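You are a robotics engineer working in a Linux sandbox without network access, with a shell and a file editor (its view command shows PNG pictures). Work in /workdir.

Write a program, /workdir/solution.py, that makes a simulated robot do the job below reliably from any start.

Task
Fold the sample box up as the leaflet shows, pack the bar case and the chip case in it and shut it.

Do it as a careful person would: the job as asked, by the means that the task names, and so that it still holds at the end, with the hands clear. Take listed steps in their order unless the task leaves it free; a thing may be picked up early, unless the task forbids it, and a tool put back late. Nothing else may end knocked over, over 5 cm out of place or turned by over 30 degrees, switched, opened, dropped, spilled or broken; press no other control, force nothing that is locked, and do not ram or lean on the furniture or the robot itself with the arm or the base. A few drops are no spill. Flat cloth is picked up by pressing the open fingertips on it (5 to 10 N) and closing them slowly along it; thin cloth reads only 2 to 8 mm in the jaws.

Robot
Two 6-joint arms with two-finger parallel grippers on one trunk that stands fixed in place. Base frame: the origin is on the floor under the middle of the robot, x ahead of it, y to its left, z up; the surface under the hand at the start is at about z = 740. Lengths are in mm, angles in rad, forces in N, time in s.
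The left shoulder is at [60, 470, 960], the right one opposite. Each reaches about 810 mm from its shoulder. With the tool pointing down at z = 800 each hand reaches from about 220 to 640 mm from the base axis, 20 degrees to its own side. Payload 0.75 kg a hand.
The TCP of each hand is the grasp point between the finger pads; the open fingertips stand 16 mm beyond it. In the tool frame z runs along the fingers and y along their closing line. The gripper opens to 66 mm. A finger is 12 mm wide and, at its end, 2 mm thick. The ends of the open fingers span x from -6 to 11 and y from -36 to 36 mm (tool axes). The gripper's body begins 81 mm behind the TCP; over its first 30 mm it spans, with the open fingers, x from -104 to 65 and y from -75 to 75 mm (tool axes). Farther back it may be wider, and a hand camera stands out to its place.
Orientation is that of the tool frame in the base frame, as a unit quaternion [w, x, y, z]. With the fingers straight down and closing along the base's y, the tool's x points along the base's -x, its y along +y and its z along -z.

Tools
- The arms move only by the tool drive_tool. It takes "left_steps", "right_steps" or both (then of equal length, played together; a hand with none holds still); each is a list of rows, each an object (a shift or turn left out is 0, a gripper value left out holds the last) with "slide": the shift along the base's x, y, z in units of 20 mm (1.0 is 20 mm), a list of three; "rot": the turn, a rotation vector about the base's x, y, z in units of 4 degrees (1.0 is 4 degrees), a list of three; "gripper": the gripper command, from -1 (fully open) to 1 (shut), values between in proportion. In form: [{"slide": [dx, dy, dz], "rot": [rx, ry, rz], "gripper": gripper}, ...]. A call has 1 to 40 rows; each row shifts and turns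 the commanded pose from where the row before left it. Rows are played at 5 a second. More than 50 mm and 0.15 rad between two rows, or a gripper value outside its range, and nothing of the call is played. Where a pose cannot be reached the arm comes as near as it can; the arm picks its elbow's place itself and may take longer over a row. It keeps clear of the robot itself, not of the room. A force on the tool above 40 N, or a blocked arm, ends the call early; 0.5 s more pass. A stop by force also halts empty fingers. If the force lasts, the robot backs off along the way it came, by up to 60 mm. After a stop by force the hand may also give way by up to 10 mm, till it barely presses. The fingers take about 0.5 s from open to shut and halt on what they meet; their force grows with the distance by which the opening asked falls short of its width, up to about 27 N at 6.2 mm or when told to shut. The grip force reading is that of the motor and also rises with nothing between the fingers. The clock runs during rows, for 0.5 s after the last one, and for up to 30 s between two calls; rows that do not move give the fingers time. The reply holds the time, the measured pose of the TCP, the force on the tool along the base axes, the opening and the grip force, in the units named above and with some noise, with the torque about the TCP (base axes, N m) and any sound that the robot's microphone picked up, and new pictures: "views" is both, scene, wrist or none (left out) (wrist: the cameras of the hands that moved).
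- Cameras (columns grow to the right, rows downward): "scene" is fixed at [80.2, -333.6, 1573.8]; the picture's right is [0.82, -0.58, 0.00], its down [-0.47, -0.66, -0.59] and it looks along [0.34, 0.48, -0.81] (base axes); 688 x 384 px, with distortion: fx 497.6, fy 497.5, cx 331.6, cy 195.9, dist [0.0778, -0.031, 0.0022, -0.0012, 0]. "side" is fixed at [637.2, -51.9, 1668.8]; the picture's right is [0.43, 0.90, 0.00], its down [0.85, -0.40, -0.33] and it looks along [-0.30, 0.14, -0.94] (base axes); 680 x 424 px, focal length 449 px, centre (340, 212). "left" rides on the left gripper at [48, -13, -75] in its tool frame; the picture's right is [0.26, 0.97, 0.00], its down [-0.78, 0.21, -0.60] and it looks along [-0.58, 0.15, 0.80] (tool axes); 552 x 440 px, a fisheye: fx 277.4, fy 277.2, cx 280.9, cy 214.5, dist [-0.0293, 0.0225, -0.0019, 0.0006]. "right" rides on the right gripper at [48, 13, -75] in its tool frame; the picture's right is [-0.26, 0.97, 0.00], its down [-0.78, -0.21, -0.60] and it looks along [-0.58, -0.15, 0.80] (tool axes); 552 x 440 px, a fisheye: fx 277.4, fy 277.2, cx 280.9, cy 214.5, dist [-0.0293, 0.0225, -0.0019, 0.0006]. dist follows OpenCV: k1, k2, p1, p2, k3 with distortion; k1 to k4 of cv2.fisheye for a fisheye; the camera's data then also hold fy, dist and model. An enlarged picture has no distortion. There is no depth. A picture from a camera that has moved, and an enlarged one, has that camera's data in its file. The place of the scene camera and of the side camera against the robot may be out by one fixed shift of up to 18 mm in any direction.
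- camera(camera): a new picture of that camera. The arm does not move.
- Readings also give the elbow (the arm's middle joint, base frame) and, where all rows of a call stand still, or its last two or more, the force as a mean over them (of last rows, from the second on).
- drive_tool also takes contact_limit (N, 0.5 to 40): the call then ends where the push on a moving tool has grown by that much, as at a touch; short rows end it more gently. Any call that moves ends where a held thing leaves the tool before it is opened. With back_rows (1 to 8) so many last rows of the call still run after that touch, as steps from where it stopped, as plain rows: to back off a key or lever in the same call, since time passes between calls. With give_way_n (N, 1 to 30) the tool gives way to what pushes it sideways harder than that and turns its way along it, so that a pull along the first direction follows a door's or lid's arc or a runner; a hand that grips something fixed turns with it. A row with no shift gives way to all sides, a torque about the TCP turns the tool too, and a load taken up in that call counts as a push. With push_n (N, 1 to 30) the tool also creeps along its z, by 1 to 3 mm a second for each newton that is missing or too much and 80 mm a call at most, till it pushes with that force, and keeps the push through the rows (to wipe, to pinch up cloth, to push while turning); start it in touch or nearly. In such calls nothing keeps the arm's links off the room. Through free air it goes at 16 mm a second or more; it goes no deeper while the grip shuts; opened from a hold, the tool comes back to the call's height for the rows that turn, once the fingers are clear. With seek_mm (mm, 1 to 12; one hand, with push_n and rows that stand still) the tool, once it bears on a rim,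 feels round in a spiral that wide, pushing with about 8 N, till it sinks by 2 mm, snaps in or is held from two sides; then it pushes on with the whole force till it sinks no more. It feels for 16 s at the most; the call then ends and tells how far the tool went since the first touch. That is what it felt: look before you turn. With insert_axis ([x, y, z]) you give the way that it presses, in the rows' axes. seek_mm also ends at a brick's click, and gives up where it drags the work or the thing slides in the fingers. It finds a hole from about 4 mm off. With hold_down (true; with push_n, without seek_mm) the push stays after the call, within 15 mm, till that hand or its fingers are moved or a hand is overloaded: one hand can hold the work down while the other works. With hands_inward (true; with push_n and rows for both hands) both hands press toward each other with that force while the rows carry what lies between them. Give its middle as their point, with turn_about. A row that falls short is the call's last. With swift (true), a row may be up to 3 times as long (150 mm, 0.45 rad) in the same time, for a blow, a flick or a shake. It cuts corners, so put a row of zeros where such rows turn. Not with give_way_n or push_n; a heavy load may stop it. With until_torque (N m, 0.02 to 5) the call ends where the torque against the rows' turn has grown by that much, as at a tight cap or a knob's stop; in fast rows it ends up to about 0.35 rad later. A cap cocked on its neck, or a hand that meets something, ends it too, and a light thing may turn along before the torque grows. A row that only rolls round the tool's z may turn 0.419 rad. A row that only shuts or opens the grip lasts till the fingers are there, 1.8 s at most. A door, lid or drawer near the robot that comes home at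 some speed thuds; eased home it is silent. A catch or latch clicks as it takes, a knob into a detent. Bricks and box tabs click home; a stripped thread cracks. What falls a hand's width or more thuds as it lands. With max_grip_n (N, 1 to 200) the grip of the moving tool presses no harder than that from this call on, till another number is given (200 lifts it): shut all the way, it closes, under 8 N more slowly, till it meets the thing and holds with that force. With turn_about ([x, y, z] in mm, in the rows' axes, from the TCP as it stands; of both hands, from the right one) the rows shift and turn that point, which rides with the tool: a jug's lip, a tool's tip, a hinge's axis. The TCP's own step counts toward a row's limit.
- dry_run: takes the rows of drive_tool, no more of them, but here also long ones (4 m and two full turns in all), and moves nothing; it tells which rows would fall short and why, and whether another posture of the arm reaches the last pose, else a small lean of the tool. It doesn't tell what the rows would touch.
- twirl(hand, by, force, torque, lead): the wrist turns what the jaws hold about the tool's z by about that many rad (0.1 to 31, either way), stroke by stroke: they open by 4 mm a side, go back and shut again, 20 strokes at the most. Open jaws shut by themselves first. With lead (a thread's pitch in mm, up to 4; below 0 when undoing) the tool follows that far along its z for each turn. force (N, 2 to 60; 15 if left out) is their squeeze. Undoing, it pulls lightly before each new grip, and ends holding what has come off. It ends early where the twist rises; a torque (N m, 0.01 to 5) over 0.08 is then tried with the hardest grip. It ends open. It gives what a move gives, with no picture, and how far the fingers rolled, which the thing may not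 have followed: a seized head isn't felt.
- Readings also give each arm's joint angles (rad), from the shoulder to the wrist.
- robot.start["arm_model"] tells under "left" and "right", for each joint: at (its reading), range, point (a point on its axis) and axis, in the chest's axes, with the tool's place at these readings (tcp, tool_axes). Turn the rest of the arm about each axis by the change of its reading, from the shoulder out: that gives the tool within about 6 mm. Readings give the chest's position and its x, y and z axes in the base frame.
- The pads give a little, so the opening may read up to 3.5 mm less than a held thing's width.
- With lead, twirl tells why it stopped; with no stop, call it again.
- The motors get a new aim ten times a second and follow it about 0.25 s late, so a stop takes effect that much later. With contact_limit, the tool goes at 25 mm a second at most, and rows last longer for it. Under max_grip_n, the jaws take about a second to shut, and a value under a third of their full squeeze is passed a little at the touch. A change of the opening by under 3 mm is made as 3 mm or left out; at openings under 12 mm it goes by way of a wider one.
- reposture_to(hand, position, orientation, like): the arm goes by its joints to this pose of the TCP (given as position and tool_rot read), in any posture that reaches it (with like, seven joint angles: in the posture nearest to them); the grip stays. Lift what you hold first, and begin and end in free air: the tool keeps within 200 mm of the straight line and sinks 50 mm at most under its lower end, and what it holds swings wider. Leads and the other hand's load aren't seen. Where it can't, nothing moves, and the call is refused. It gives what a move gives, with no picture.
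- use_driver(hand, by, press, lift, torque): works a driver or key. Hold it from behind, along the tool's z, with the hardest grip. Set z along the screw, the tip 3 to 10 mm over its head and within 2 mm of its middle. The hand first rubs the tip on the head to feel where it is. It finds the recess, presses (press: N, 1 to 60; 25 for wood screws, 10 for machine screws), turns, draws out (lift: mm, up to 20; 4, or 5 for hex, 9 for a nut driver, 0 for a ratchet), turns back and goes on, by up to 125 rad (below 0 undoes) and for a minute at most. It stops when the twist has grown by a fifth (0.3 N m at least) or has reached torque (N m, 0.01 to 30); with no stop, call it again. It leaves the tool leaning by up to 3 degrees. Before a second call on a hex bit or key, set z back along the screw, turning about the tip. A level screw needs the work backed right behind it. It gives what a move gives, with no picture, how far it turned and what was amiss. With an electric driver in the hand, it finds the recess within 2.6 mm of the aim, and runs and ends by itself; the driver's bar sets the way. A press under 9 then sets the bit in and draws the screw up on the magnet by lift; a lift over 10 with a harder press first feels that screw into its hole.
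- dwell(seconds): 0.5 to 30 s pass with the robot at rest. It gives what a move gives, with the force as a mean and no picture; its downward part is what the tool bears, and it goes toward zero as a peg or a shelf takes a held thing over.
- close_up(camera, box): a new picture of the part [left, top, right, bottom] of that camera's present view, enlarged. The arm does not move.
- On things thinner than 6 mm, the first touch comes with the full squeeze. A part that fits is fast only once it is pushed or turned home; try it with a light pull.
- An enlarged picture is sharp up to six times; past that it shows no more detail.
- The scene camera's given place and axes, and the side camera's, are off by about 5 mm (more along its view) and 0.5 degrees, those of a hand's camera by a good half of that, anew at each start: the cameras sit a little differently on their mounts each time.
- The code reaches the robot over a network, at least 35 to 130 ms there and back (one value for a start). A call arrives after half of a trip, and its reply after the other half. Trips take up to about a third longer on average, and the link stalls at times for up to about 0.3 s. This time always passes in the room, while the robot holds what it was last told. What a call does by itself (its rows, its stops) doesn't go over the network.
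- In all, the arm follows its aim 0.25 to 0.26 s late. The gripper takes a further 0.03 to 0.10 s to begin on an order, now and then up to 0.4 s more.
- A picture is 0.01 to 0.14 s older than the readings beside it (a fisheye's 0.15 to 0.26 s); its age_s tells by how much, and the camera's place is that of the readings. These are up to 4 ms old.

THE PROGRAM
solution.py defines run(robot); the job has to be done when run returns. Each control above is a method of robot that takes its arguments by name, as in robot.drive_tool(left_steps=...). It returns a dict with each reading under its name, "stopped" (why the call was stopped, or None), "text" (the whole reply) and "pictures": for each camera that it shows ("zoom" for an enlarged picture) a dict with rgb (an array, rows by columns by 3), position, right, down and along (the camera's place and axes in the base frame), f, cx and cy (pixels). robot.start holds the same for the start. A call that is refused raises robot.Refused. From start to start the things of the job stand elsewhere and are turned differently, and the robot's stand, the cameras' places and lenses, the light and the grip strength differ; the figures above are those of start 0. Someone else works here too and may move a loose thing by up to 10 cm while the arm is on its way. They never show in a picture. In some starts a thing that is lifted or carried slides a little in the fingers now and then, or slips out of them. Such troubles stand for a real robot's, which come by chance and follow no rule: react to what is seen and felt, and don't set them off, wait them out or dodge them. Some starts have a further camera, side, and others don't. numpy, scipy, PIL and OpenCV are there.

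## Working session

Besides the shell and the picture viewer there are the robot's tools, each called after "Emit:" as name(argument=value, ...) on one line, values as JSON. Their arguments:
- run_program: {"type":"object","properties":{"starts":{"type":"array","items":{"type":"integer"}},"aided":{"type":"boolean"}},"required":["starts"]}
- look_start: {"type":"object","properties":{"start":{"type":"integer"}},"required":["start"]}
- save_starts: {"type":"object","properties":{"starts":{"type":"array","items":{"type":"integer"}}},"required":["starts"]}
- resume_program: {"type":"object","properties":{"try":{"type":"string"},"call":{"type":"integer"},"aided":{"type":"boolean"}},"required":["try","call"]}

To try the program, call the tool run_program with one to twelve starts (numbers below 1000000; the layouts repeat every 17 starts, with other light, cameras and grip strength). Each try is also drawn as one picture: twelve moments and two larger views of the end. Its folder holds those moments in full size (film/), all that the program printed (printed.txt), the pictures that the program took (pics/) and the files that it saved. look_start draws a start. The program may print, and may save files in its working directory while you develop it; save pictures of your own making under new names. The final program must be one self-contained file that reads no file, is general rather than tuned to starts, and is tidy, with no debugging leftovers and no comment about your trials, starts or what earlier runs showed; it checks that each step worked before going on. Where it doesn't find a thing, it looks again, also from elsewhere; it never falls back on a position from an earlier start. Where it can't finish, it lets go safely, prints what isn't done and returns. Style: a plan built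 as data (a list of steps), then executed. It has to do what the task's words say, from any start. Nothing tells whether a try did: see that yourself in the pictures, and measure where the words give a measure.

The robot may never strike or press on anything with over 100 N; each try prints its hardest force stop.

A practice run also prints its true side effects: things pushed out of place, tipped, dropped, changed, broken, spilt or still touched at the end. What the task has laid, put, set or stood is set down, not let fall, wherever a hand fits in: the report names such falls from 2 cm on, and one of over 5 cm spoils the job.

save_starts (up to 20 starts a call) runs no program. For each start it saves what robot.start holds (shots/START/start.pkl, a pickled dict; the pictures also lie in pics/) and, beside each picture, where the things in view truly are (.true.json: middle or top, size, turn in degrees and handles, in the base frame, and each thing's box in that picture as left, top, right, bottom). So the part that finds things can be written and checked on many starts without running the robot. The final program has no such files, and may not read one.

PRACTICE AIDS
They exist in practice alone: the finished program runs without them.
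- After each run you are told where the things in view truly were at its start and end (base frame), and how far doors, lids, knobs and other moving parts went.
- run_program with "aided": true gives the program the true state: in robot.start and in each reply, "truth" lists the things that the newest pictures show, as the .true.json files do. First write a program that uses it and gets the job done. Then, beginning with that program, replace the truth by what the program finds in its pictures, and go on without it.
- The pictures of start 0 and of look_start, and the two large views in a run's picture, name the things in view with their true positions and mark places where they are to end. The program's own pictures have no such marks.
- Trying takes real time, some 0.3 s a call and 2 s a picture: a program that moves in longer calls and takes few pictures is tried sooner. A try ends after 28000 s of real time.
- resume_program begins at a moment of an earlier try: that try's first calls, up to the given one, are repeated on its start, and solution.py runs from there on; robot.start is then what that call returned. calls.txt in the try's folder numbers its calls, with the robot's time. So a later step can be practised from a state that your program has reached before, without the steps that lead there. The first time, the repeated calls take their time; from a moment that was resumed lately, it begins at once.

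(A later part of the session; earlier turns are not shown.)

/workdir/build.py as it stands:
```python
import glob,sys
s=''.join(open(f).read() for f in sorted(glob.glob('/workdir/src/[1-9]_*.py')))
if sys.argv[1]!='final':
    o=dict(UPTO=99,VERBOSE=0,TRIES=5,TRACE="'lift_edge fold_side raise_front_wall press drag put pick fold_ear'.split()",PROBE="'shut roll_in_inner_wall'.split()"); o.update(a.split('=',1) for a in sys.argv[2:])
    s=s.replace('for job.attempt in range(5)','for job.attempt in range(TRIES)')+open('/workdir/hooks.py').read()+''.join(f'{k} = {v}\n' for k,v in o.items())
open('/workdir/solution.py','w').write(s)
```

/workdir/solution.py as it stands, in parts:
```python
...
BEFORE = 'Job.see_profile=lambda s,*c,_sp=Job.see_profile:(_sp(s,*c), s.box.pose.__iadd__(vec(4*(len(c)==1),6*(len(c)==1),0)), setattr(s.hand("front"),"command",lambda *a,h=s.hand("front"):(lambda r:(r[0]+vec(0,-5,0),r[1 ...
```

```bash
cd /workdir
python3 build.py dev TRIES=4 "PROBE=['shut']"
```

```text
(no output)
```

Emit:
run_program(starts=[51,54,55,56,59,60,61,63,64,65,66,67], aided=true)

```text
start 51: the program ran to its end; ended at 987 s after 541 calls; force stops 0; side effects: none; picture: runs/069_start51/film.png
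truly, at the start (base frame, mm): sample box middle [482.0, 92.0, 741.0], turned -8.0 degrees; bar case middle [266.0, -41.0, 748.0], turned -122.0 degrees; sample box inside top [483.0, 94.0, 743.0], turned -8.0 degrees; chip case middle [425.0, -170.0, 748.0], turned -157.0 degrees; sample box left back ear middle [394.0, 188.0, 741.0], turned to 0.0 degrees (shut 90.0, open 0.0); sample box left side middle [383.0, 106.0, 741.0], turned to -0.0 degrees (shut 90.0, open 0.0); sample box left lid wing middle [420.0, 272.0, 741.0], turned to 0.0 degrees (shut 90.0, open 0.0); sample box back wall middle [494.0, 177.0, 741.0], turned to -0.0 degrees (shut 90.0, open 0.0); sample box lid middle [505.0, 257.0, 741.0], turned to -0.0 degrees (shut 90.0, open 0.0); sample box left front ear middle [371.0, 24.0, 741.0], turned to -0.0 degrees (shut 90.0, open 0.0); sample box lid flap middle [516.0, 332.0, 741.0], turned to -0.0 degrees (shut 90.0, open 0.0); sample box front wall middle [471.0, 7.0, 741.0], turned to -0.0 degrees (shut 90.0, open 0.0); sample box right back ear middle [593.0, 160.0, 741.0], turned to 0.0 degrees (shut 90.0, open 0.0); sample box right lid wing middle [592.0, 247.0, 741.0], turned to 0.0 degrees (shut 90.0, open 0.0); sample box wall top middle [466.0, -25.0, 741.0], turned to -0.0 degrees (shut 90.0, open 0.0); sample box right side middle [582.0, 78.0, 741.0], turned to -0.0 degrees (shut 90.0, open 0.0)
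truly, at the end (base frame, mm): sample box wall top middle [358.0, -71.0, 799.0], turned to 94.9 degrees (shut 90.0, open 0.0); sample box front wall middle [358.0, -74.0, 771.0], turned to 89.5 degrees (shut 90.0, open 0.0); sample box inner wall middle [358.0, -67.0, 770.0], turned to 84.4 degrees (shut 90.0, open 0.0); sample box lid flap middle [358.0, -63.0, 770.0], turned to 85.0 degrees (shut 90.0, open 0.0); sample box back wall middle [363.0, 40.0, 771.0], turned to 88.0 degrees (shut 90.0, open 0.0); sample box left back ear middle [321.0, 38.0, 770.0], turned to 89.7 degrees (shut 90.0, open 0.0); sample box lid middle [361.0, -11.0, 797.0], turned to 94.8 degrees (shut 90.0, open 0.0); sample box left lid wing middle [296.0, -9.0, 777.0], turned to 95.7 degrees (shut 90.0, open 0.0); sample box left side middle [289.0, -14.0, 771.0], turned to 90.1 degrees (shut 90.0, open 0.0); sample box right side middle [432.0, -21.0, 771.0], turned to 89.9 degrees (shut 90.0, open 0.0)
truly, parts that move: sample box left back ear turns from 90 (shut) to 0 (open) degrees: 0 at the start, -38 to 153.2 on the way, 89.7 at the end; sample box left side turns from 90 (shut) to 0 (open) degrees: -0 at the start, -0 to 151.1 on the way, 90.1 at the end; sample box left lid wing turns from 90 (shut) to 0 (open) degrees: 0 at the start, 0 to 161.3 on the way, 95.7 at the end; sample box back wall turns from 90 (shut) to 0 (open) degrees: -0 at the start, -1.2 to 90.5 on the way, 88 at the end; sample box lid turns from 90 (shut) to 0 (open) degrees: -0 at the start, -0.1 to 94.8 on the way, 94.8 at the end; sample box left front ear turns from 90 (shut) to 0 (open) degrees: -0 at the start, -37.7 to 152.8 on the way, 89.6 at the end; sample box lid flap turns from 90 (shut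) to 0 (open) degrees: -0 at the start, -7.8 to 137.3 on the way, 85 at the end; sample box front wall turns from 90 (shut) to 0 (open) degrees: -0 at the start, -0.6 to 90.5 on the way, 89.5 at the end
fold up the near side: the near side stands at 6 degrees

start 54: the program ran to its end; ended at 1259 s after 695 calls; force stops 1, the hardest at 41 N; side effects: none; picture: runs/069_start54/film.png
truly, at the start (base frame, mm): sample box middle [309.0, 235.0, 741.0], turned 37.0 degrees; bar case middle [381.0, -103.0, 748.0], turned -110.0 degrees; sample box inside top [308.0, 237.0, 743.0], turned 37.0 degrees; chip case middle [494.0, 5.0, 748.0], turned 81.0 degrees; sample box right side middle [389.0, 296.0, 741.0], turned to -0.0 degrees (shut 90.0, open 0.0); sample box right front ear middle [439.0, 230.0, 741.0], turned to -0.0 degrees (shut 90.0, open 0.0); sample box right back ear middle [339.0, 362.0, 741.0], turned to 0.0 degrees (shut 90.0, open 0.0); sample box front wall middle [360.0, 167.0, 741.0], turned to -0.0 degrees (shut 90.0, open 0.0); sample box back wall middle [257.0, 304.0, 741.0], turned to -0.0 degrees (shut 90.0, open 0.0); sample box wall top middle [380.0, 141.0, 741.0], turned to -0.0 degrees (shut 90.0, open 0.0); sample box right lid wing middle [277.0, 423.0, 741.0], turned to 0.0 degrees (shut 90.0, open 0.0); sample box left front ear middle [278.0, 109.0, 741.0], turned to -0.0 degrees (shut 90.0, open 0.0); sample box inner wall middle [399.0, 115.0, 741.0], turned to -0.0 degrees (shut 90.0, open 0.0); sample box lid middle [209.0, 368.0, 741.0], turned to -0.0 degrees (shut 90.0, open 0.0); sample box left side middle [228.0, 175.0, 741.0], turned to -0.0 degrees (shut 90.0, open 0.0); sample box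 left back ear middle [179.0, 241.0, 741.0], turned to 0.0 degrees (shut 90.0, open 0.0)
truly, at the end (base frame, mm): sample box middle [356.0, -14.0, 742.0], turned 5.0 degrees; sample box wall top middle [361.0, -67.0, 799.0], turned to 94.9 degrees (shut 90.0, open 0.0); sample box front wall middle [361.0, -71.0, 771.0], turned to 89.5 degrees (shut 90.0, open 0.0); sample box inner wall middle [361.0, -64.0, 770.0], turned to 84.4 degrees (shut 90.0, open 0.0); sample box lid flap middle [360.0, -59.0, 769.0], turned to 84.4 degrees (shut 90.0, open 0.0); sample box back wall middle [351.0, 43.0, 771.0], turned to 88.0 degrees (shut 90.0, open 0.0); sample box left back ear middle [309.0, 35.0, 771.0], turned to 89.5 degrees (shut 90.0, open 0.0); sample box lid middle [355.0, -7.0, 796.0], turned to 95.3 degrees (shut 90.0, open 0.0); sample box left side middle [285.0, -21.0, 771.0], turned to 89.9 degrees (shut 90.0, open 0.0); sample box left lid wing middle [291.0, -15.0, 776.0], turned to 95.6 degrees (shut 90.0, open 0.0); sample box right lid wing middle [421.0, -2.0, 776.0], turned to 94.2 degrees (shut 90.0, open 0.0); sample box right side middle [427.0, -7.0, 771.0], turned to 89.8 degrees (shut 90.0, open 0.0)
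truly, parts that move: sample box right side turns from 90 (shut) to 0 (open) degrees: -0 at the start, -0 to 146.1 on the way, 89.8 at the end; sample box right front ear turns from 90 (shut) to 0 (open) degrees: -0 at the start, -21.6 to 153.9 on the way, 89.6 at the end; sample box right back ear turns from 90 (shut) to 0 (open) degrees: 0 at the start, -21.8 to 153 on the way, 89.5 at the end; sample box front wall turns from 90 (shut) to 0 (open) degrees: -0 at the start, -2.9 to 90.5 on the way, 89.5 at the end; sample box back wall turns from 90 (shut) to 0 (open) degrees: -0 at the start, -0.5 to 90.4 on the way, 88 at the end; sample box wall top turns from 90 (shut) to 0 (open) degrees: -0 at the start, -1 to 96.8 on the way, 94.9 at the end; sample box right lid wing turns from 90 (shut) to 0 (open) degrees: 0 at the start, 0 to 158.9 on the way, 94.2 at the end; sample box left front ear turns from 90 (shut) to 0 (open) degrees: -0 at the start, -26.4 to 152.3 on the way, 89.6 at the end
bring the blank between the hands: stopped in row 3 (left hand): the force on the tool passed its limit at 41 
fold up the near side: the near side stands at 2 degrees
fold up the far side: the far side stands at 1 degrees
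raise the back wall: the flap stands at 1 degrees

start 55: the program ran to its end; ended at 733 s after 420 calls; force stops 0; side effects: none; picture: runs/069_start55/film.png
truly, at the start (base frame, mm): sample box middle [351.0, 203.0, 741.0], turned 45.0 degrees; bar case middle [333.0, -92.0, 748.0], turned 66.0 degrees; sample box inside top [350.0, 204.0, 743.0], turned 45.0 degrees; chip case middle [450.0, -86.0, 748.0], turned 143.0 degrees; sample box front wall middle [412.0, 142.0, 741.0], turned to -0.0 degrees (shut 90.0, open 0.0); sample box right side middle [423.0, 274.0, 741.0], turned to -0.0 degrees (shut 90.0, open 0.0); sample box wall top middle [435.0, 119.0, 741.0], turned to -0.0 degrees (shut 90.0, open 0.0); sample box back wall middle [291.0, 263.0, 741.0], turned to -0.0 degrees (shut 90.0, open 0.0); sample box left side middle [280.0, 132.0, 741.0], turned to -0.0 degrees (shut 90.0, open 0.0); sample box right front ear middle [481.0, 215.0, 741.0], turned to -0.0 degrees (shut 90.0, open 0.0); sample box left front ear middle [338.0, 73.0, 741.0], turned to -0.0 degrees (shut 90.0, open 0.0); sample box inner wall middle [457.0, 96.0, 741.0], turned to -0.0 degrees (shut 90.0, open 0.0); sample box right back ear middle [364.0, 332.0, 741.0], turned to 0.0 degrees (shut 90.0, open 0.0); sample box left back ear middle [222.0, 190.0, 741.0], turned to 0.0 degrees (shut 90.0, open 0.0); sample box lid middle [234.0, 320.0, 741.0], turned to -0.0 degrees (shut 90.0, open 0.0); sample box right lid wing middle [294.0, 384.0, 741.0], turned to 0.0 degrees (shut 90.0, open 0.0)
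truly, at the end (base frame, mm): sample box middle [367.0, -16.0, 742.0], turned 1.0 degrees; bar case middle [287.0, -367.0, 748.0], turned 90.0 degrees; sample box inside top [367.0, -14.0, 743.0], turned 1.0 degrees; chip case middle [454.0, -368.0, 748.0], turned 90.0 degrees; sample box wall top middle [367.0, -69.0, 801.0], turned to 69.9 degrees (shut 90.0, open 0.0); sample box inner wall middle [367.0, -65.0, 773.0], turned to 108.2 degrees (shut 90.0, open 0.0); sample box front wall middle [368.0, -72.0, 771.0], turned to 89.8 degrees (shut 90.0, open 0.0); sample box right front ear middle [410.0, -69.0, 771.0], turned to 89.6 degrees (shut 90.0, open 0.0); sample box left front ear middle [325.0, -70.0, 771.0], turned to 89.6 degrees (shut 90.0, open 0.0); sample box right side middle [439.0, -15.0, 771.0], turned to 88.6 degrees (shut 90.0, open 0.0); sample box left side middle [295.0, -17.0, 771.0], turned to 89.8 degrees (shut 90.0, open 0.0); sample box right back ear middle [409.0, 38.0, 771.0], turned to 90.9 degrees (shut 90.0, open 0.0); sample box left back ear middle [324.0, 37.0, 771.0], turned to 90.8 degrees (shut 90.0, open 0.0); sample box back wall middle [366.0, 70.0, 742.0], turned to -0.2 degrees (shut 90.0, open 0.0); sample box lid flap middle [364.0, 226.0, 742.0], turned to 0.1 degrees (shut 90.0, open 0.0); sample box lid middle [365.0, 151.0, 741.0], turned to 0.1 degrees (shut 90.0, open 0.0)
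truly, parts that move: sample box front wall turns from 90 (shut) to 0 (open) degrees: -0 at the start, -2.5 to 90.5 on the way, 89.8 at the end; sample box right side turns from 90 (shut) to 0 (open) degrees: -0 at the start, -0 to 143.4 on the way, 88.6 at the end; sample box wall top turns from 90 (shut) to 0 (open) degrees: -0 at the start, -0.9 to 96.8 on the way, 69.9 at the end; sample box back wall turns from 90 (shut) to 0 (open) degrees: -0 at the start, -0.7 to 1.5 on the way, -0.2 at the end; sample box left side turns from 90 (shut) to 0 (open) degrees: -0 at the start, -0 to 148.8 on the way, 89.8 at the end; sample box right front ear turns from 90 (shut) to 0 (open) degrees: -0 at the start, -14.3 to 153.3 on the way, 89.6 at the end; sample box left front ear turns from 90 (shut) to 0 (open) degrees: -0 at the start, -28.2 to 153.1 on the way, 89.6 at the end; sample box inner wall turns from 90 (shut) to 0 (open) degrees: -0 at the start, -0 to 109.9 on the way, 108.2 at the end
seat the tabs: the tabs have not clicked home
seat the tabs: the tabs have not clicked home
seat the tabs: the tabs have not clicked home
seat the tabs: the tabs have not clicked home
Not done: seat the tabs

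start 56: the program ran to its end; ended at 1128 s after 611 calls; force stops 0; side effects: none; picture: runs/069_start56/film.png
truly, at the start (base frame, mm): sample box middle [378.0, 77.0, 741.0], turned 33.0 degrees; bar case middle [264.0, -126.0, 748.0], turned 172.0 degrees; sample box inside top [377.0, 78.0, 743.0], turned 33.0 degrees; chip case middle [366.0, -234.0, 748.0], turned -71.0 degrees; sample box left side middle [294.0, 22.0, 741.0], turned to -0.0 degrees (shut 90.0, open 0.0); sample box back wall middle [331.0, 149.0, 741.0], turned to -0.0 degrees (shut 90.0, open 0.0); sample box front wall middle [425.0, 5.0, 741.0], turned to -0.0 degrees (shut 90.0, open 0.0); sample box left back ear middle [249.0, 91.0, 741.0], turned to 0.0 degrees (shut 90.0, open 0.0); sample box left front ear middle [339.0, -47.0, 741.0], turned to -0.0 degrees (shut 90.0, open 0.0); sample box wall top middle [442.0, -22.0, 741.0], turned to -0.0 degrees (shut 90.0, open 0.0); sample box right side middle [462.0, 132.0, 741.0], turned to -0.0 degrees (shut 90.0, open 0.0); sample box right back ear middle [417.0, 201.0, 741.0], turned to 0.0 degrees (shut 90.0, open 0.0); sample box right front ear middle [507.0, 62.0, 741.0], turned to -0.0 degrees (shut 90.0, open 0.0); sample box inner wall middle [460.0, -49.0, 741.0], turned to -0.0 degrees (shut 90.0, open 0.0); sample box lid middle [287.0, 216.0, 741.0], turned to -0.0 degrees (shut 90.0, open 0.0); sample box left lid wing middle [213.0, 171.0, 741.0], turned to 0.0 degrees (shut 90.0, open 0.0)
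truly, at the end (base frame, mm): sample box wall top middle [371.0, -65.0, 799.0], turned to 94.9 degrees (shut 90.0, open 0.0); sample box front wall middle [372.0, -68.0, 771.0], turned to 89.5 degrees (shut 90.0, open 0.0); sample box inner wall middle [371.0, -61.0, 770.0], turned to 84.4 degrees (shut 90.0, open 0.0); sample box back wall middle [364.0, 46.0, 771.0], turned to 88.0 degrees (shut 90.0, open 0.0); sample box left back ear middle [322.0, 39.0, 771.0], turned to 89.9 degrees (shut 90.0, open 0.0); sample box lid middle [367.0, -5.0, 797.0], turned to 94.4 degrees (shut 90.0, open 0.0); sample box left side middle [296.0, -17.0, 771.0], turned to 89.8 degrees (shut 90.0, open 0.0); sample box left lid wing middle [302.0, -11.0, 777.0], turned to 93.2 degrees (shut 90.0, open 0.0); sample box right side middle [439.0, -7.0, 771.0], turned to 89.8 degrees (shut 90.0, open 0.0); leaflet middle [668.0, 96.0, 873.0], turned -81.0 degrees
truly, parts that move: sample box left side turns from 90 (shut) to 0 (open) degrees: -0 at the start, -0 to 149.9 on the way, 89.8 at the end; sample box back wall turns from 90 (shut) to 0 (open) degrees: -0 at the start, -0.5 to 90.5 on the way, 88 at the end; sample box front wall turns from 90 (shut) to 0 (open) degrees: -0 at the start, -1 to 90.5 on the way, 89.5 at the end; sample box left back ear turns from 90 (shut) to 0 (open) degrees: 0 at the start, -33.4 to 153.6 on the way, 89.9 at the end; sample box left front ear turns from 90 (shut) to 0 (open) degrees: -0 at the start, -33 to 153.1 on the way, 89.6 at the end; sample box wall top turns from 90 (shut) to 0 (open) degrees: -0 at the start, -1.2 to 97.3 on the way, 94.9 at the end; sample box right side turns from 90 (shut) to 0 (open) degrees: -0 at the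 start, -0 to 146.1 on the way, 89.8 at the end; sample box right back ear turns from 90 (shut) to 0 (open) degrees: 0 at the start, -21.7 to 153.2 on the way, 89.8 at the end
fold up the near side: the near side stands at 5 degrees
fold up the far side: the far side stands at 6 degrees

start 59: the program ran to its end; ended at 976 s after 531 calls; force stops 0; side effects: none; picture: runs/069_start59/film.png
truly, at the start (base frame, mm): sample box middle [306.0, 80.0, 741.0], turned -22.0 degrees; bar case middle [371.0, -176.0, 748.0], turned 140.0 degrees; sample box inside top [307.0, 81.0, 743.0], turned -22.0 degrees; chip case middle [514.0, -49.0, 748.0], turned -119.0 degrees; sample box back wall middle [338.0, 159.0, 741.0], turned to -0.0 degrees (shut 90.0, open 0.0); sample box right front ear middle [368.0, -35.0, 741.0], turned to -0.0 degrees (shut 90.0, open 0.0); sample box inner wall middle [250.0, -60.0, 741.0], turned to -0.0 degrees (shut 90.0, open 0.0); sample box left back ear middle [244.0, 194.0, 741.0], turned to 0.0 degrees (shut 90.0, open 0.0); sample box wall top middle [262.0, -30.0, 741.0], turned to -0.0 degrees (shut 90.0, open 0.0); sample box lid middle [368.0, 234.0, 741.0], turned to -0.0 degrees (shut 90.0, open 0.0); sample box left side middle [213.0, 117.0, 741.0], turned to -0.0 degrees (shut 90.0, open 0.0); sample box right back ear middle [430.0, 119.0, 741.0], turned to 0.0 degrees (shut 90.0, open 0.0); sample box front wall middle [274.0, 0.0, 741.0], turned to -0.0 degrees (shut 90.0, open 0.0); sample box left lid wing middle [288.0, 269.0, 741.0], turned to 0.0 degrees (shut 90.0, open 0.0); sample box right side middle [399.0, 42.0, 741.0], turned to -0.0 degrees (shut 90.0, open 0.0); sample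 box right lid wing middle [450.0, 204.0, 741.0], turned to 0.0 degrees (shut 90.0, open 0.0)
truly, at the end (base frame, mm): sample box middle [357.0, -11.0, 741.0], turned 1.0 degrees; sample box wall top middle [358.0, -65.0, 799.0], turned to 94.8 degrees (shut 90.0, open 0.0); sample box front wall middle [358.0, -68.0, 771.0], turned to 89.5 degrees (shut 90.0, open 0.0); sample box inner wall middle [358.0, -61.0, 770.0], turned to 84.5 degrees (shut 90.0, open 0.0); sample box back wall middle [356.0, 46.0, 771.0], turned to 87.9 degrees (shut 90.0, open 0.0); sample box left back ear middle [313.0, 41.0, 771.0], turned to 89.5 degrees (shut 90.0, open 0.0); leaflet middle [634.0, 246.0, 873.0], turned -77.0 degrees; sample box lid middle [356.0, -4.0, 798.0], turned to 93.8 degrees (shut 90.0, open 0.0); sample box left lid wing middle [291.0, -8.0, 778.0], turned to 94.9 degrees (shut 90.0, open 0.0); sample box left side middle [285.0, -13.0, 771.0], turned to 89.8 degrees (shut 90.0, open 0.0); sample box right lid wing middle [422.0, -5.0, 778.0], turned to 94.0 degrees (shut 90.0, open 0.0); sample box right side middle [428.0, -10.0, 771.0], turned to 89.8 degrees (shut 90.0, open 0.0)
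truly, parts that move: sample box back wall turns from 90 (shut) to 0 (open) degrees: -0 at the start, -0.5 to 90.4 on the way, 87.9 at the end; sample box right front ear turns from 90 (shut) to 0 (open) degrees: -0 at the start, -15.6 to 154.7 on the way, 89.6 at the end; sample box inner wall turns from 90 (shut) to 0 (open) degrees: -0 at the start, -0 to 104.5 on the way, 84.5 at the end; sample box left back ear turns from 90 (shut) to 0 (open) degrees: 0 at the start, -30 to 153 on the way, 89.5 at the end; sample box wall top turns from 90 (shut) to 0 (open) degrees: -0 at the start, -0.7 to 97.7 on the way, 94.8 at the end; sample box lid turns from 90 (shut) to 0 (open) degrees: -0 at the start, -0.9 to 93.8 on the way, 93.8 at the end; sample box left side turns from 90 (shut) to 0 (open) degrees: -0 at the start, -0 to 149.2 on the way, 89.8 at the end; sample box right back ear turns from 90 (shut) to 0 (open) degrees: 0 at the start, -16 to 153.6 on the way, 89.5 at the end

start 60: the program ran to its end; ended at 880 s after 480 calls; force stops 0; side effects: sample box front is still touched; sample box roll is still touched; sample box inner is still touched; sample box right side is still touched; picture: runs/069_start60/film.png
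truly, at the start (base frame, mm): sample box middle [267.0, 46.0, 741.0], turned 36.0 degrees; bar case middle [317.0, -196.0, 748.0], turned -127.0 degrees; sample box inside top [266.0, 47.0, 743.0], turned 36.0 degrees; chip case middle [479.0, -71.0, 748.0], turned -40.0 degrees; sample box right side middle [349.0, 104.0, 741.0], turned to -0.0 degrees (shut 90.0, open 0.0); sample box right front ear middle [397.0, 37.0, 741.0], turned to -0.0 degrees (shut 90.0, open 0.0); sample box right back ear middle [301.0, 171.0, 741.0], turned to 0.0 degrees (shut 90.0, open 0.0); sample box front wall middle [318.0, -24.0, 741.0], turned to -0.0 degrees (shut 90.0, open 0.0); sample box inner wall middle [355.0, -76.0, 741.0], turned to -0.0 degrees (shut 90.0, open 0.0); sample box back wall middle [217.0, 115.0, 741.0], turned to -0.0 degrees (shut 90.0, open 0.0); sample box wall top middle [336.0, -50.0, 741.0], turned to -0.0 degrees (shut 90.0, open 0.0); sample box left front ear middle [234.0, -80.0, 741.0], turned to -0.0 degrees (shut 90.0, open 0.0); sample box left side middle [186.0, -13.0, 741.0], turned to -0.0 degrees (shut 90.0, open 0.0); sample box right lid wing middle [240.0, 234.0, 741.0], turned to 0.0 degrees (shut 90.0, open 0.0); sample box lid middle [171.0, 181.0, 741.0], turned to -0.0 degrees (shut 90.0, open 0.0); sample box left back ear middle [138.0, 54.0, 741.0], turned to 0.0 degrees (shut 90.0, open 0.0)
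truly, at the end (base frame, mm): sample box middle [354.0, 11.0, 742.0], turned 3.0 degrees; bar case middle [289.0, -368.0, 748.0], turned -90.0 degrees; sample box inside top [354.0, 13.0, 743.0], turned 3.0 degrees; chip case middle [454.0, -366.0, 748.0], turned -90.0 degrees; sample box front wall middle [358.0, -53.0, 770.0], turned to 74.6 degrees (shut 90.0, open 0.0); sample box inner wall middle [357.0, -33.0, 798.0], turned to 111.2 degrees (shut 90.0, open 0.0); sample box left front ear middle [315.0, -41.0, 771.0], turned to 95.0 degrees (shut 90.0, open 0.0); sample box right side middle [425.0, 15.0, 771.0], turned to 92.1 degrees (shut 90.0, open 0.0); sample box wall top middle [359.0, -61.0, 801.0], turned to 6.5 degrees (shut 90.0, open 0.0); sample box right front ear middle [399.0, -32.0, 770.0], turned to 103.5 degrees (shut 90.0, open 0.0); sample box right back ear middle [393.0, 71.0, 769.0], turned to 81.1 degrees (shut 90.0, open 0.0); sample box left side middle [283.0, 8.0, 771.0], turned to 90.4 degrees (shut 90.0, open 0.0); sample box left back ear middle [310.0, 62.0, 771.0], turned to 90.6 degrees (shut 90.0, open 0.0); sample box back wall middle [350.0, 97.0, 742.0], turned to 0.3 degrees (shut 90.0, open 0.0); sample box right lid wing middle [432.0, 185.0, 742.0], turned to 0.8 degrees (shut 90.0, open 0.0); sample box lid middle [345.0, 177.0, 742.0], turned to -0.1 degrees (shut 90.0, open 0.0)
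truly, parts that move: sample box right side turns from 90 (shut) to 0 (open) degrees: -0 at the start, -0 to 144.7 on the way, 92.1 at the end; sample box right front ear turns from 90 (shut) to 0 (open) degrees: -0 at the start, -17.9 to 153.4 on the way, 103.5 at the end; sample box right back ear turns from 90 (shut) to 0 (open) degrees: 0 at the start, -18.1 to 154.1 on the way, 81.1 at the end; sample box front wall turns from 90 (shut) to 0 (open) degrees: -0 at the start, -5.8 to 90.5 on the way, 74.6 at the end; sample box inner wall turns from 90 (shut) to 0 (open) degrees: -0 at the start, -0 to 125.6 on the way, 111.2 at the end; sample box back wall turns from 90 (shut) to 0 (open) degrees: -0 at the start, -0.5 to 1.8 on the way, 0.3 at the end; sample box wall top turns from 90 (shut) to 0 (open) degrees: -0 at the start, -3.2 to 97.5 on the way, 6.5 at the end; sample box left front ear turns from 90 (shut) to 0 (open) degrees: -0 at the start, -23.9 to 153.5 on the way, 95 at the end
roll in the inner wall: the front wall stands at 52 degrees
roll in the inner wall: the front wall stands at 52 degrees
roll in the inner wall: the tabs stick on the base
roll in the inner wall: the tabs stick on the base
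Not done: roll in the inner wall

start 61: the program ran to its end; ended at 993 s after 535 calls; force stops 0; side effects: none; picture: runs/069_start61/film.png
truly, at the start (base frame, mm): sample box middle [464.0, 90.0, 741.0], turned -26.0 degrees; bar case middle [354.0, -173.0, 748.0], turned -145.0 degrees; sample box inside top [465.0, 92.0, 743.0], turned -26.0 degrees; chip case middle [600.0, -103.0, 748.0], turned -177.0 degrees; sample box left side middle [374.0, 134.0, 741.0], turned to -0.0 degrees (shut 90.0, open 0.0); sample box left front ear middle [338.0, 60.0, 741.0], turned to -0.0 degrees (shut 90.0, open 0.0); sample box front wall middle [427.0, 13.0, 741.0], turned to -0.0 degrees (shut 90.0, open 0.0); sample box left back ear middle [410.0, 209.0, 741.0], turned to 0.0 degrees (shut 90.0, open 0.0); sample box wall top middle [413.0, -16.0, 741.0], turned to -0.0 degrees (shut 90.0, open 0.0); sample box inner wall middle [399.0, -45.0, 741.0], turned to -0.0 degrees (shut 90.0, open 0.0); sample box back wall middle [502.0, 168.0, 741.0], turned to -0.0 degrees (shut 90.0, open 0.0); sample box left lid wing middle [460.0, 280.0, 741.0], turned to 0.0 degrees (shut 90.0, open 0.0); sample box right front ear middle [519.0, -28.0, 741.0], turned to -0.0 degrees (shut 90.0, open 0.0); sample box right side middle [555.0, 46.0, 741.0], turned to -0.0 degrees (shut 90.0, open 0.0); sample box lid middle [537.0, 240.0, 741.0], turned to -0.0 degrees (shut 90.0, open 0.0); sample box right back ear middle [591.0, 121.0, 741.0], turned to 0.0 degrees (shut 90.0, open 0.0)
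truly, at the end (base frame, mm): sample box middle [368.0, -21.0, 741.0], turned 1.0 degrees; sample box wall top middle [369.0, -75.0, 799.0], turned to 94.9 degrees (shut 90.0, open 0.0); sample box front wall middle [369.0, -78.0, 771.0], turned to 89.5 degrees (shut 90.0, open 0.0); sample box inner wall middle [369.0, -71.0, 770.0], turned to 84.4 degrees (shut 90.0, open 0.0); sample box lid flap middle [369.0, -66.0, 773.0], turned to 86.3 degrees (shut 90.0, open 0.0); sample box back wall middle [367.0, 36.0, 771.0], turned to 87.9 degrees (shut 90.0, open 0.0); sample box left back ear middle [325.0, 31.0, 771.0], turned to 90.0 degrees (shut 90.0, open 0.0); sample box lid middle [368.0, -14.0, 798.0], turned to 93.5 degrees (shut 90.0, open 0.0); sample box left lid wing middle [301.0, -17.0, 778.0], turned to 90.3 degrees (shut 90.0, open 0.0); sample box left side middle [296.0, -22.0, 771.0], turned to 89.9 degrees (shut 90.0, open 0.0); sample box right side middle [440.0, -20.0, 771.0], turned to 89.8 degrees (shut 90.0, open 0.0)
truly, parts that move: sample box left side turns from 90 (shut) to 0 (open) degrees: -0 at the start, -0 to 149.5 on the way, 89.9 at the end; sample box left front ear turns from 90 (shut) to 0 (open) degrees: -0 at the start, -31.1 to 153.1 on the way, 89.6 at the end; sample box front wall turns from 90 (shut) to 0 (open) degrees: -0 at the start, -1.8 to 90.5 on the way, 89.5 at the end; sample box left back ear turns from 90 (shut) to 0 (open) degrees: 0 at the start, -31.4 to 154.1 on the way, 90 at the end; sample box wall top turns from 90 (shut) to 0 (open) degrees: -0 at the start, -0.7 to 96.7 on the way, 94.9 at the end; sample box inner wall turns from 90 (shut) to 0 (open) degrees: -0 at the start, -0 to 111.9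 on the way, 84.4 at the end; sample box back wall turns from 90 (shut) to 0 (open) degrees: -0 at the start, -0.6 to 90.5 on the way, 87.9 at the end; sample box left lid wing turns from 90 (shut) to 0 (open) degrees: 0 at the start, 0 to 169.7 on the way, 90.3 at the end

start 63: the program ran to its end; ended at 604 s after 344 calls; force stops 0; side effects: none; picture: runs/069_start63/film.png
truly, at the start (base frame, mm): sample box middle [479.0, 96.0, 741.0], turned 6.0 degrees; bar case middle [380.0, -255.0, 748.0], turned -8.0 degrees; sample box inside top [479.0, 97.0, 743.0], turned 6.0 degrees; chip case middle [323.0, -84.0, 748.0], turned 1.0 degrees; sample box left back ear middle [370.0, 167.0, 741.0], turned to 0.0 degrees (shut 90.0, open 0.0); sample box left side middle [379.0, 85.0, 741.0], turned to -0.0 degrees (shut 90.0, open 0.0); sample box back wall middle [470.0, 181.0, 741.0], turned to -0.0 degrees (shut 90.0, open 0.0); sample box left lid wing middle [374.0, 254.0, 741.0], turned to 0.0 degrees (shut 90.0, open 0.0); sample box lid middle [461.0, 261.0, 741.0], turned to -0.0 degrees (shut 90.0, open 0.0); sample box left front ear middle [388.0, 3.0, 741.0], turned to -0.0 degrees (shut 90.0, open 0.0); sample box front wall middle [488.0, 10.0, 741.0], turned to -0.0 degrees (shut 90.0, open 0.0); sample box right back ear middle [570.0, 189.0, 741.0], turned to 0.0 degrees (shut 90.0, open 0.0); sample box lid flap middle [452.0, 336.0, 741.0], turned to -0.0 degrees (shut 90.0, open 0.0); sample box right side middle [579.0, 107.0, 741.0], turned to -0.0 degrees (shut 90.0, open 0.0); sample box right lid wing middle [547.0, 273.0, 741.0], turned to 0.0 degrees (shut 90.0, open 0.0); sample box wall top middle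 [492.0, -22.0, 741.0], turned to -0.0 degrees (shut 90.0, open 0.0)
truly, at the end (base frame, mm): sample box middle [349.0, -13.0, 742.0], turned -1.0 degrees; bar case middle [442.0, -373.0, 748.0], turned 89.0 degrees; sample box inside top [349.0, -11.0, 743.0], turned -1.0 degrees; chip case middle [273.0, -373.0, 748.0], turned -91.0 degrees; sample box wall top middle [348.0, -66.0, 801.0], turned to 69.8 degrees (shut 90.0, open 0.0); sample box inner wall middle [348.0, -62.0, 773.0], turned to 108.3 degrees (shut 90.0, open 0.0); sample box front wall middle [348.0, -69.0, 771.0], turned to 89.8 degrees (shut 90.0, open 0.0); sample box right front ear middle [390.0, -67.0, 771.0], turned to 89.6 degrees (shut 90.0, open 0.0); sample box left front ear middle [306.0, -65.0, 771.0], turned to 89.6 degrees (shut 90.0, open 0.0); sample box right side middle [421.0, -14.0, 771.0], turned to 89.5 degrees (shut 90.0, open 0.0); sample box left side middle [277.0, -12.0, 771.0], turned to 89.9 degrees (shut 90.0, open 0.0); sample box right back ear middle [392.0, 39.0, 771.0], turned to 91.2 degrees (shut 90.0, open 0.0); sample box left back ear middle [308.0, 41.0, 771.0], turned to 91.2 degrees (shut 90.0, open 0.0); sample box back wall middle [350.0, 73.0, 742.0], turned to -0.3 degrees (shut 90.0, open 0.0); sample box lid flap middle [353.0, 229.0, 742.0], turned to 0.4 degrees (shut 90.0, open 0.0); sample box lid middle [351.0, 154.0, 742.0], turned to 0.4 degrees (shut 90.0, open 0.0)
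truly, parts that move: sample box left back ear turns from 90 (shut) to 0 (open) degrees: 0 at the start, -28.8 to 153.6 on the way, 91.2 at the end; sample box left side turns from 90 (shut) to 0 (open) degrees: -0 at the start, -0 to 148.9 on the way, 89.9 at the end; sample box back wall turns from 90 (shut) to 0 (open) degrees: -0 at the start, -0.5 to 1.1 on the way, -0.3 at the end; sample box left lid wing turns from 90 (shut) to 0 (open) degrees: 0 at the start, 0 to 0.2 on the way, 0.2 at the end; sample box lid turns from 90 (shut) to 0 (open) degrees: -0 at the start, -0.1 to 0.7 on the way, 0.4 at the end; sample box left front ear turns from 90 (shut) to 0 (open) degrees: -0 at the start, -28.5 to 153 on the way, 89.6 at the end; sample box front wall turns from 90 (shut) to 0 (open) degrees: -0 at the start, -2 to 90.5 on the way, 89.8 at the end; sample box right back ear turns from 90 (shut) to 0 (open) degrees: 0 at the start, -15.6 to 153.7 on the way, 91.2 at the end
seat the tabs: the tabs have not clicked home
seat the tabs: the tabs have not clicked home
seat the tabs: the tabs have not clicked home
seat the tabs: the tabs have not clicked home
Not done: seat the tabs

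start 64: the program ran to its end; ended at 543 s after 353 calls; force stops 1, the hardest at 40 N; side effects: sample box inner is still touched; picture: runs/069_start64/film.png
truly, at the start (base frame, mm): sample box middle [324.0, 120.0, 741.0], turned -2.0 degrees; bar case middle [367.0, -175.0, 748.0], turned -153.0 degrees; sample box inside top [324.0, 122.0, 743.0], turned -2.0 degrees; chip case middle [540.0, -120.0, 748.0], turned -175.0 degrees; sample box back wall middle [327.0, 206.0, 741.0], turned to -0.0 degrees (shut 90.0, open 0.0); sample box inner wall middle [320.0, -30.0, 741.0], turned to -0.0 degrees (shut 90.0, open 0.0); sample box left side middle [224.0, 123.0, 741.0], turned to -0.0 degrees (shut 90.0, open 0.0); sample box left back ear middle [226.0, 206.0, 741.0], turned to 0.0 degrees (shut 90.0, open 0.0); sample box right side middle [425.0, 117.0, 741.0], turned to -0.0 degrees (shut 90.0, open 0.0); sample box front wall middle [322.0, 35.0, 741.0], turned to -0.0 degrees (shut 90.0, open 0.0); sample box wall top middle [321.0, 2.0, 741.0], turned to -0.0 degrees (shut 90.0, open 0.0); sample box right back ear middle [427.0, 200.0, 741.0], turned to 0.0 degrees (shut 90.0, open 0.0); sample box lid middle [330.0, 286.0, 741.0], turned to -0.0 degrees (shut 90.0, open 0.0); sample box left front ear middle [221.0, 41.0, 741.0], turned to -0.0 degrees (shut 90.0, open 0.0); sample box left lid wing middle [243.0, 292.0, 741.0], turned to 0.0 degrees (shut 90.0, open 0.0); sample box right front ear middle [422.0, 35.0, 741.0], turned to -0.0 degrees (shut 90.0, open 0.0)
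truly, at the end (base frame, mm): sample box middle [362.0, 12.0, 742.0], turned 0.0 degrees; bar case middle [288.0, -366.0, 748.0], turned -90.0 degrees; sample box inside top [362.0, 13.0, 743.0], turned 0.0 degrees; chip case middle [460.0, -368.0, 748.0], turned -90.0 degrees; sample box wall top middle [362.0, -107.0, 741.0], turned to -0.9 degrees (shut 90.0, open 0.0); sample box inner wall middle [363.0, -139.0, 741.0], turned to 1.1 degrees (shut 90.0, open 0.0); sample box front wall middle [362.0, -74.0, 741.0], turned to -0.0 degrees (shut 90.0, open 0.0); sample box right side middle [463.0, 12.0, 744.0], turned to 4.5 degrees (shut 90.0, open 0.0); sample box right back ear middle [462.0, 94.0, 744.0], turned to 0.5 degrees (shut 90.0, open 0.0); sample box left front ear middle [281.0, -70.0, 770.0], turned to -17.9 degrees (shut 90.0, open 0.0); sample box right front ear middle [463.0, -71.0, 744.0], turned to 0.0 degrees (shut 90.0, open 0.0); sample box back wall middle [362.0, 97.0, 742.0], turned to 0.0 degrees (shut 90.0, open 0.0); sample box left side middle [290.0, 11.0, 771.0], turned to 89.0 degrees (shut 90.0, open 0.0); sample box right lid wing middle [449.0, 181.0, 742.0], turned to 0.1 degrees (shut 90.0, open 0.0); sample box lid middle [362.0, 178.0, 742.0], turned to -0.0 degrees (shut 90.0, open 0.0); sample box left back ear middle [281.0, 92.0, 770.0], turned to -18.0 degrees (shut 90.0, open 0.0)
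truly, parts that move: sample box back wall turns from 90 (shut) to 0 (open) degrees: -0 at the start, -0 to 0.1 on the way, 0 at the end; sample box inner wall turns from 90 (shut) to 0 (open) degrees: -0 at the start, -0 to 1.2 on the way, 1.1 at the end; sample box left side turns from 90 (shut) to 0 (open) degrees: -0 at the start, -0 to 151.8 on the way, 89 at the end; sample box left back ear turns from 90 (shut) to 0 (open) degrees: 0 at the start, -40.8 to 0.3 on the way, -18 at the end; sample box right side turns from 90 (shut) to 0 (open) degrees: -0 at the start, -0.2 to 4.5 on the way, 4.5 at the end; sample box front wall turns from 90 (shut) to 0 (open) degrees: -0 at the start, -0.2 to 0.1 on the way, -0 at the end; sample box wall top turns from 90 (shut) to 0 (open) degrees: -0 at the start, -1 to -0 on the way, -0.9 at the end; sample box right back ear turns from 90 (shut) to 0 (open) degrees: 0 at the start, 0 to 0.6 on the way, 0.5 at the end
set the bar case aside: stopped in row 3 (right hand): the held thing left the tool
bring the blank between the hands: stopped in row 5 (left hand): the force on the tool passed its limit at 40 
fold up the near side: the near side stands at 1 degrees
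fold up the near side: the near side stands at 0 degrees
fold up the far side: the far side stands at -0 degrees
fold up the far side: the far side stands at -0 degrees
fold up the far side: the far side stands at 2 degrees
fold up the far side: the far side stands at 4 degrees
Not done: fold up the far side

start 65: the program ran to its end; ended at 967 s after 549 calls; force stops 0; side effects: none; picture: runs/069_start65/film.png
truly, at the start (base frame, mm): sample box middle [307.0, 132.0, 741.0], turned -7.0 degrees; bar case middle [312.0, -156.0, 748.0], turned 10.0 degrees; sample box inside top [307.0, 134.0, 743.0], turned -7.0 degrees; chip case middle [448.0, -99.0, 748.0], turned 133.0 degrees; sample box inner wall middle [288.0, -17.0, 741.0], turned to -0.0 degrees (shut 90.0, open 0.0); sample box wall top middle [292.0, 15.0, 741.0], turned to -0.0 degrees (shut 90.0, open 0.0); sample box right front ear middle [396.0, 38.0, 741.0], turned to -0.0 degrees (shut 90.0, open 0.0); sample box front wall middle [296.0, 47.0, 741.0], turned to -0.0 degrees (shut 90.0, open 0.0); sample box left front ear middle [197.0, 63.0, 741.0], turned to -0.0 degrees (shut 90.0, open 0.0); sample box left side middle [207.0, 145.0, 741.0], turned to -0.0 degrees (shut 90.0, open 0.0); sample box right side middle [407.0, 119.0, 741.0], turned to -0.0 degrees (shut 90.0, open 0.0); sample box back wall middle [318.0, 217.0, 741.0], turned to -0.0 degrees (shut 90.0, open 0.0); sample box left back ear middle [218.0, 227.0, 741.0], turned to 0.0 degrees (shut 90.0, open 0.0); sample box right back ear middle [417.0, 201.0, 741.0], turned to 0.0 degrees (shut 90.0, open 0.0); sample box lid middle [328.0, 297.0, 741.0], turned to -0.0 degrees (shut 90.0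, open 0.0); sample box left lid wing middle [242.0, 311.0, 741.0], turned to 0.0 degrees (shut 90.0, open 0.0)
truly, at the end (base frame, mm): sample box wall top middle [357.0, -65.0, 799.0], turned to 94.7 degrees (shut 90.0, open 0.0); sample box front wall middle [357.0, -69.0, 771.0], turned to 89.5 degrees (shut 90.0, open 0.0); sample box inner wall middle [357.0, -61.0, 770.0], turned to 84.6 degrees (shut 90.0, open 0.0); sample box left back ear middle [321.0, 44.0, 771.0], turned to 89.5 degrees (shut 90.0, open 0.0); sample box back wall middle [364.0, 46.0, 771.0], turned to 88.0 degrees (shut 90.0, open 0.0); sample box lid middle [361.0, -5.0, 797.0], turned to 94.7 degrees (shut 90.0, open 0.0); sample box left side middle [289.0, -7.0, 771.0], turned to 89.8 degrees (shut 90.0, open 0.0); sample box left lid wing middle [293.0, -2.0, 777.0], turned to 89.5 degrees (shut 90.0, open 0.0); sample box right side middle [432.0, -16.0, 771.0], turned to 89.8 degrees (shut 90.0, open 0.0); leaflet middle [666.0, 100.0, 873.0], turned -95.0 degrees
truly, parts that move: sample box inner wall turns from 90 (shut) to 0 (open) degrees: -0 at the start, -0 to 105.1 on the way, 84.6 at the end; sample box wall top turns from 90 (shut) to 0 (open) degrees: -0 at the start, -0.8 to 97.1 on the way, 94.7 at the end; sample box right front ear turns from 90 (shut) to 0 (open) degrees: -0 at the start, -18.3 to 153.8 on the way, 89.6 at the end; sample box front wall turns from 90 (shut) to 0 (open) degrees: -0 at the start, -1.5 to 90.5 on the way, 89.5 at the end; sample box left front ear turns from 90 (shut) to 0 (open) degrees: -0 at the start, -26.1 to 153.3 on the way, 89.6 at the end; sample box left side turns from 90 (shut) to 0 (open) degrees: -0 at the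 start, -0 to 147.7 on the way, 89.8 at the end; sample box right side turns from 90 (shut) to 0 (open) degrees: -0 at the start, -0 to 144.8 on the way, 89.8 at the end; sample box back wall turns from 90 (shut) to 0 (open) degrees: -0 at the start, -0.5 to 90.4 on the way, 88 at the end
set the bar case aside: stopped in row 7 (right hand): the held thing left the tool

start 66: the program ran to its end; ended at 755 s after 419 calls; force stops 0; side effects: none; picture: runs/069_start66/film.png
truly, at the start (base frame, mm): sample box middle [482.0, 217.0, 741.0], turned 162.0 degrees; bar case middle [377.0, -119.0, 748.0], turned 175.0 degrees; sample box inside top [482.0, 215.0, 743.0], turned 162.0 degrees; chip case middle [505.0, -125.0, 748.0], turned -88.0 degrees; sample box right front ear middle [413.0, 327.0, 741.0], turned to -0.0 degrees (shut 90.0, open 0.0); sample box front wall middle [509.0, 298.0, 741.0], turned to -0.0 degrees (shut 90.0, open 0.0); sample box right side middle [387.0, 249.0, 741.0], turned to -0.0 degrees (shut 90.0, open 0.0); sample box wall top middle [520.0, 329.0, 741.0], turned to -0.0 degrees (shut 90.0, open 0.0); sample box inner wall middle [530.0, 359.0, 741.0], turned to -0.0 degrees (shut 90.0, open 0.0); sample box right back ear middle [361.0, 170.0, 741.0], turned to 0.0 degrees (shut 90.0, open 0.0); sample box back wall middle [455.0, 135.0, 741.0], turned to -0.0 degrees (shut 90.0, open 0.0); sample box lid flap middle [406.0, -13.0, 741.0], turned to -0.0 degrees (shut 90.0, open 0.0); sample box left front ear middle [604.0, 263.0, 741.0], turned to -0.0 degrees (shut 90.0, open 0.0); sample box left side middle [578.0, 185.0, 741.0], turned to -0.0 degrees (shut 90.0, open 0.0); sample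 box lid middle [430.0, 59.0, 741.0], turned to -0.0 degrees (shut 90.0, open 0.0); sample box right lid wing middle [346.0, 84.0, 741.0], turned to 0.0 degrees (shut 90.0, open 0.0)
truly, at the end (base frame, mm): sample box middle [362.0, 11.0, 742.0], turned 176.0 degrees; bar case middle [288.0, -373.0, 748.0], turned 90.0 degrees; sample box inside top [362.0, 9.0, 743.0], turned 176.0 degrees; chip case middle [453.0, -374.0, 748.0], turned 89.0 degrees; sample box wall top middle [366.0, 64.0, 801.0], turned to 69.9 degrees (shut 90.0, open 0.0); sample box inner wall middle [366.0, 60.0, 773.0], turned to 108.2 degrees (shut 90.0, open 0.0); sample box front wall middle [366.0, 67.0, 771.0], turned to 89.8 degrees (shut 90.0, open 0.0); sample box left front ear middle [409.0, 61.0, 771.0], turned to 89.6 degrees (shut 90.0, open 0.0); sample box right front ear middle [324.0, 67.0, 771.0], turned to 89.6 degrees (shut 90.0, open 0.0); sample box left side middle [434.0, 5.0, 771.0], turned to 88.3 degrees (shut 90.0, open 0.0); sample box right side middle [291.0, 16.0, 771.0], turned to 89.9 degrees (shut 90.0, open 0.0); sample box left back ear middle [401.0, -45.0, 772.0], turned to 91.3 degrees (shut 90.0, open 0.0); sample box right back ear middle [316.0, -38.0, 771.0], turned to 90.9 degrees (shut 90.0, open 0.0); sample box back wall middle [355.0, -75.0, 742.0], turned to -0.3 degrees (shut 90.0, open 0.0); sample box lid flap middle [343.0, -230.0, 741.0], turned to -0.0 degrees (shut 90.0, open 0.0); sample box lid middle [349.0, -155.0, 742.0], turned to 0.2 degrees (shut 90.0, open 0.0)
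truly, parts that move: sample box right front ear turns from 90 (shut) to 0 (open) degrees: -0 at the start, -30.2 to 153 on the way, 89.6 at the end; sample box front wall turns from 90 (shut) to 0 (open) degrees: -0 at the start, -3.1 to 90.5 on the way, 89.8 at the end; sample box right side turns from 90 (shut) to 0 (open) degrees: -0 at the start, -0 to 149.3 on the way, 89.9 at the end; sample box wall top turns from 90 (shut) to 0 (open) degrees: -0 at the start, -0.8 to 97.7 on the way, 69.9 at the end; sample box inner wall turns from 90 (shut) to 0 (open) degrees: -0 at the start, -0 to 109 on the way, 108.2 at the end; sample box right back ear turns from 90 (shut) to 0 (open) degrees: 0 at the start, -30.6 to 153.4 on the way, 90.9 at the end; sample box back wall turns from 90 (shut) to 0 (open) degrees: -0 at the start, -0.5 to 1.6 on the way, -0.3 at the end; sample box lid flap turns from 90 (shut) to 0 (open) degrees: -0 at the start, -0 to -0 on the way, -0 at the end
fold up the near side: the near side stands at 3 degrees
seat the tabs: the tabs have not clicked home
seat the tabs: the tabs have not clicked home
seat the tabs: the tabs have not clicked home
seat the tabs: the tabs have not clicked home
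Not done: seat the tabs

start 67: the program ran to its end; ended at 1024 s after 541 calls; force stops 0; side effects: none; picture: runs/069_start67/film.png
truly, at the start (base frame, mm): sample box middle [523.0, 218.0, 741.0], turned -22.0 degrees; bar case middle [328.0, -10.0, 748.0], turned 92.0 degrees; sample box inside top [524.0, 220.0, 743.0], turned -22.0 degrees; chip case middle [596.0, -53.0, 748.0], turned 110.0 degrees; sample box left side middle [430.0, 256.0, 741.0], turned to -0.0 degrees (shut 90.0, open 0.0); sample box left front ear middle [399.0, 179.0, 741.0], turned to -0.0 degrees (shut 90.0, open 0.0); sample box left back ear middle [460.0, 332.0, 741.0], turned to 0.0 degrees (shut 90.0, open 0.0); sample box front wall middle [491.0, 139.0, 741.0], turned to -0.0 degrees (shut 90.0, open 0.0); sample box back wall middle [555.0, 298.0, 741.0], turned to -0.0 degrees (shut 90.0, open 0.0); sample box wall top middle [479.0, 109.0, 741.0], turned to -0.0 degrees (shut 90.0, open 0.0); sample box left lid wing middle [505.0, 407.0, 741.0], turned to 0.0 degrees (shut 90.0, open 0.0); sample box inner wall middle [467.0, 79.0, 741.0], turned to -0.0 degrees (shut 90.0, open 0.0); sample box lid middle [585.0, 373.0, 741.0], turned to -0.0 degrees (shut 90.0, open 0.0); sample box right side middle [617.0, 181.0, 741.0], turned to -0.0 degrees (shut 90.0, open 0.0); sample box right front ear middle [586.0, 104.0, 741.0], turned to -0.0 degrees (shut 90.0, open 0.0); sample box right back ear middle [647.0, 258.0, 741.0], turned to 0.0 degrees (shut 90.0, open 0.0)
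truly, at the end (base frame, mm): sample box wall top middle [363.0, -63.0, 799.0], turned to 94.6 degrees (shut 90.0, open 0.0); sample box front wall middle [363.0, -66.0, 771.0], turned to 89.5 degrees (shut 90.0, open 0.0); sample box inner wall middle [363.0, -59.0, 770.0], turned to 84.7 degrees (shut 90.0, open 0.0); sample box back wall middle [361.0, 48.0, 771.0], turned to 88.0 degrees (shut 90.0, open 0.0); sample box left back ear middle [319.0, 43.0, 771.0], turned to 89.5 degrees (shut 90.0, open 0.0); sample box lid middle [362.0, -3.0, 796.0], turned to 95.3 degrees (shut 90.0, open 0.0); sample box left side middle [291.0, -11.0, 771.0], turned to 89.8 degrees (shut 90.0, open 0.0); sample box left lid wing middle [296.0, -5.0, 776.0], turned to 93.6 degrees (shut 90.0, open 0.0); sample box right side middle [434.0, -8.0, 771.0], turned to 89.8 degrees (shut 90.0, open 0.0)
truly, parts that move: sample box left side turns from 90 (shut) to 0 (open) degrees: -0 at the start, -0 to 148.3 on the way, 89.8 at the end; sample box left front ear turns from 90 (shut) to 0 (open) degrees: -0 at the start, -27.8 to 153.4 on the way, 89.6 at the end; sample box left back ear turns from 90 (shut) to 0 (open) degrees: 0 at the start, -27.8 to 153.5 on the way, 89.5 at the end; sample box front wall turns from 90 (shut) to 0 (open) degrees: -0 at the start, -2 to 90.5 on the way, 89.5 at the end; sample box back wall turns from 90 (shut) to 0 (open) degrees: -0 at the start, -0.7 to 90.5 on the way, 88 at the end; sample box wall top turns from 90 (shut) to 0 (open) degrees: -0 at the start, -0.7 to 96.7 on the way, 94.6 at the end; sample box left lid wing turns from 90 (shut) to 0 (open) degrees: 0 at the start, 0 to 159.7 on the way, 93.6 at the end; sample box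 inner wall turns from 90 (shut) to 0 (open) degrees: -0 at the start, -0 to 107 on the way, 84.7 at the end
```

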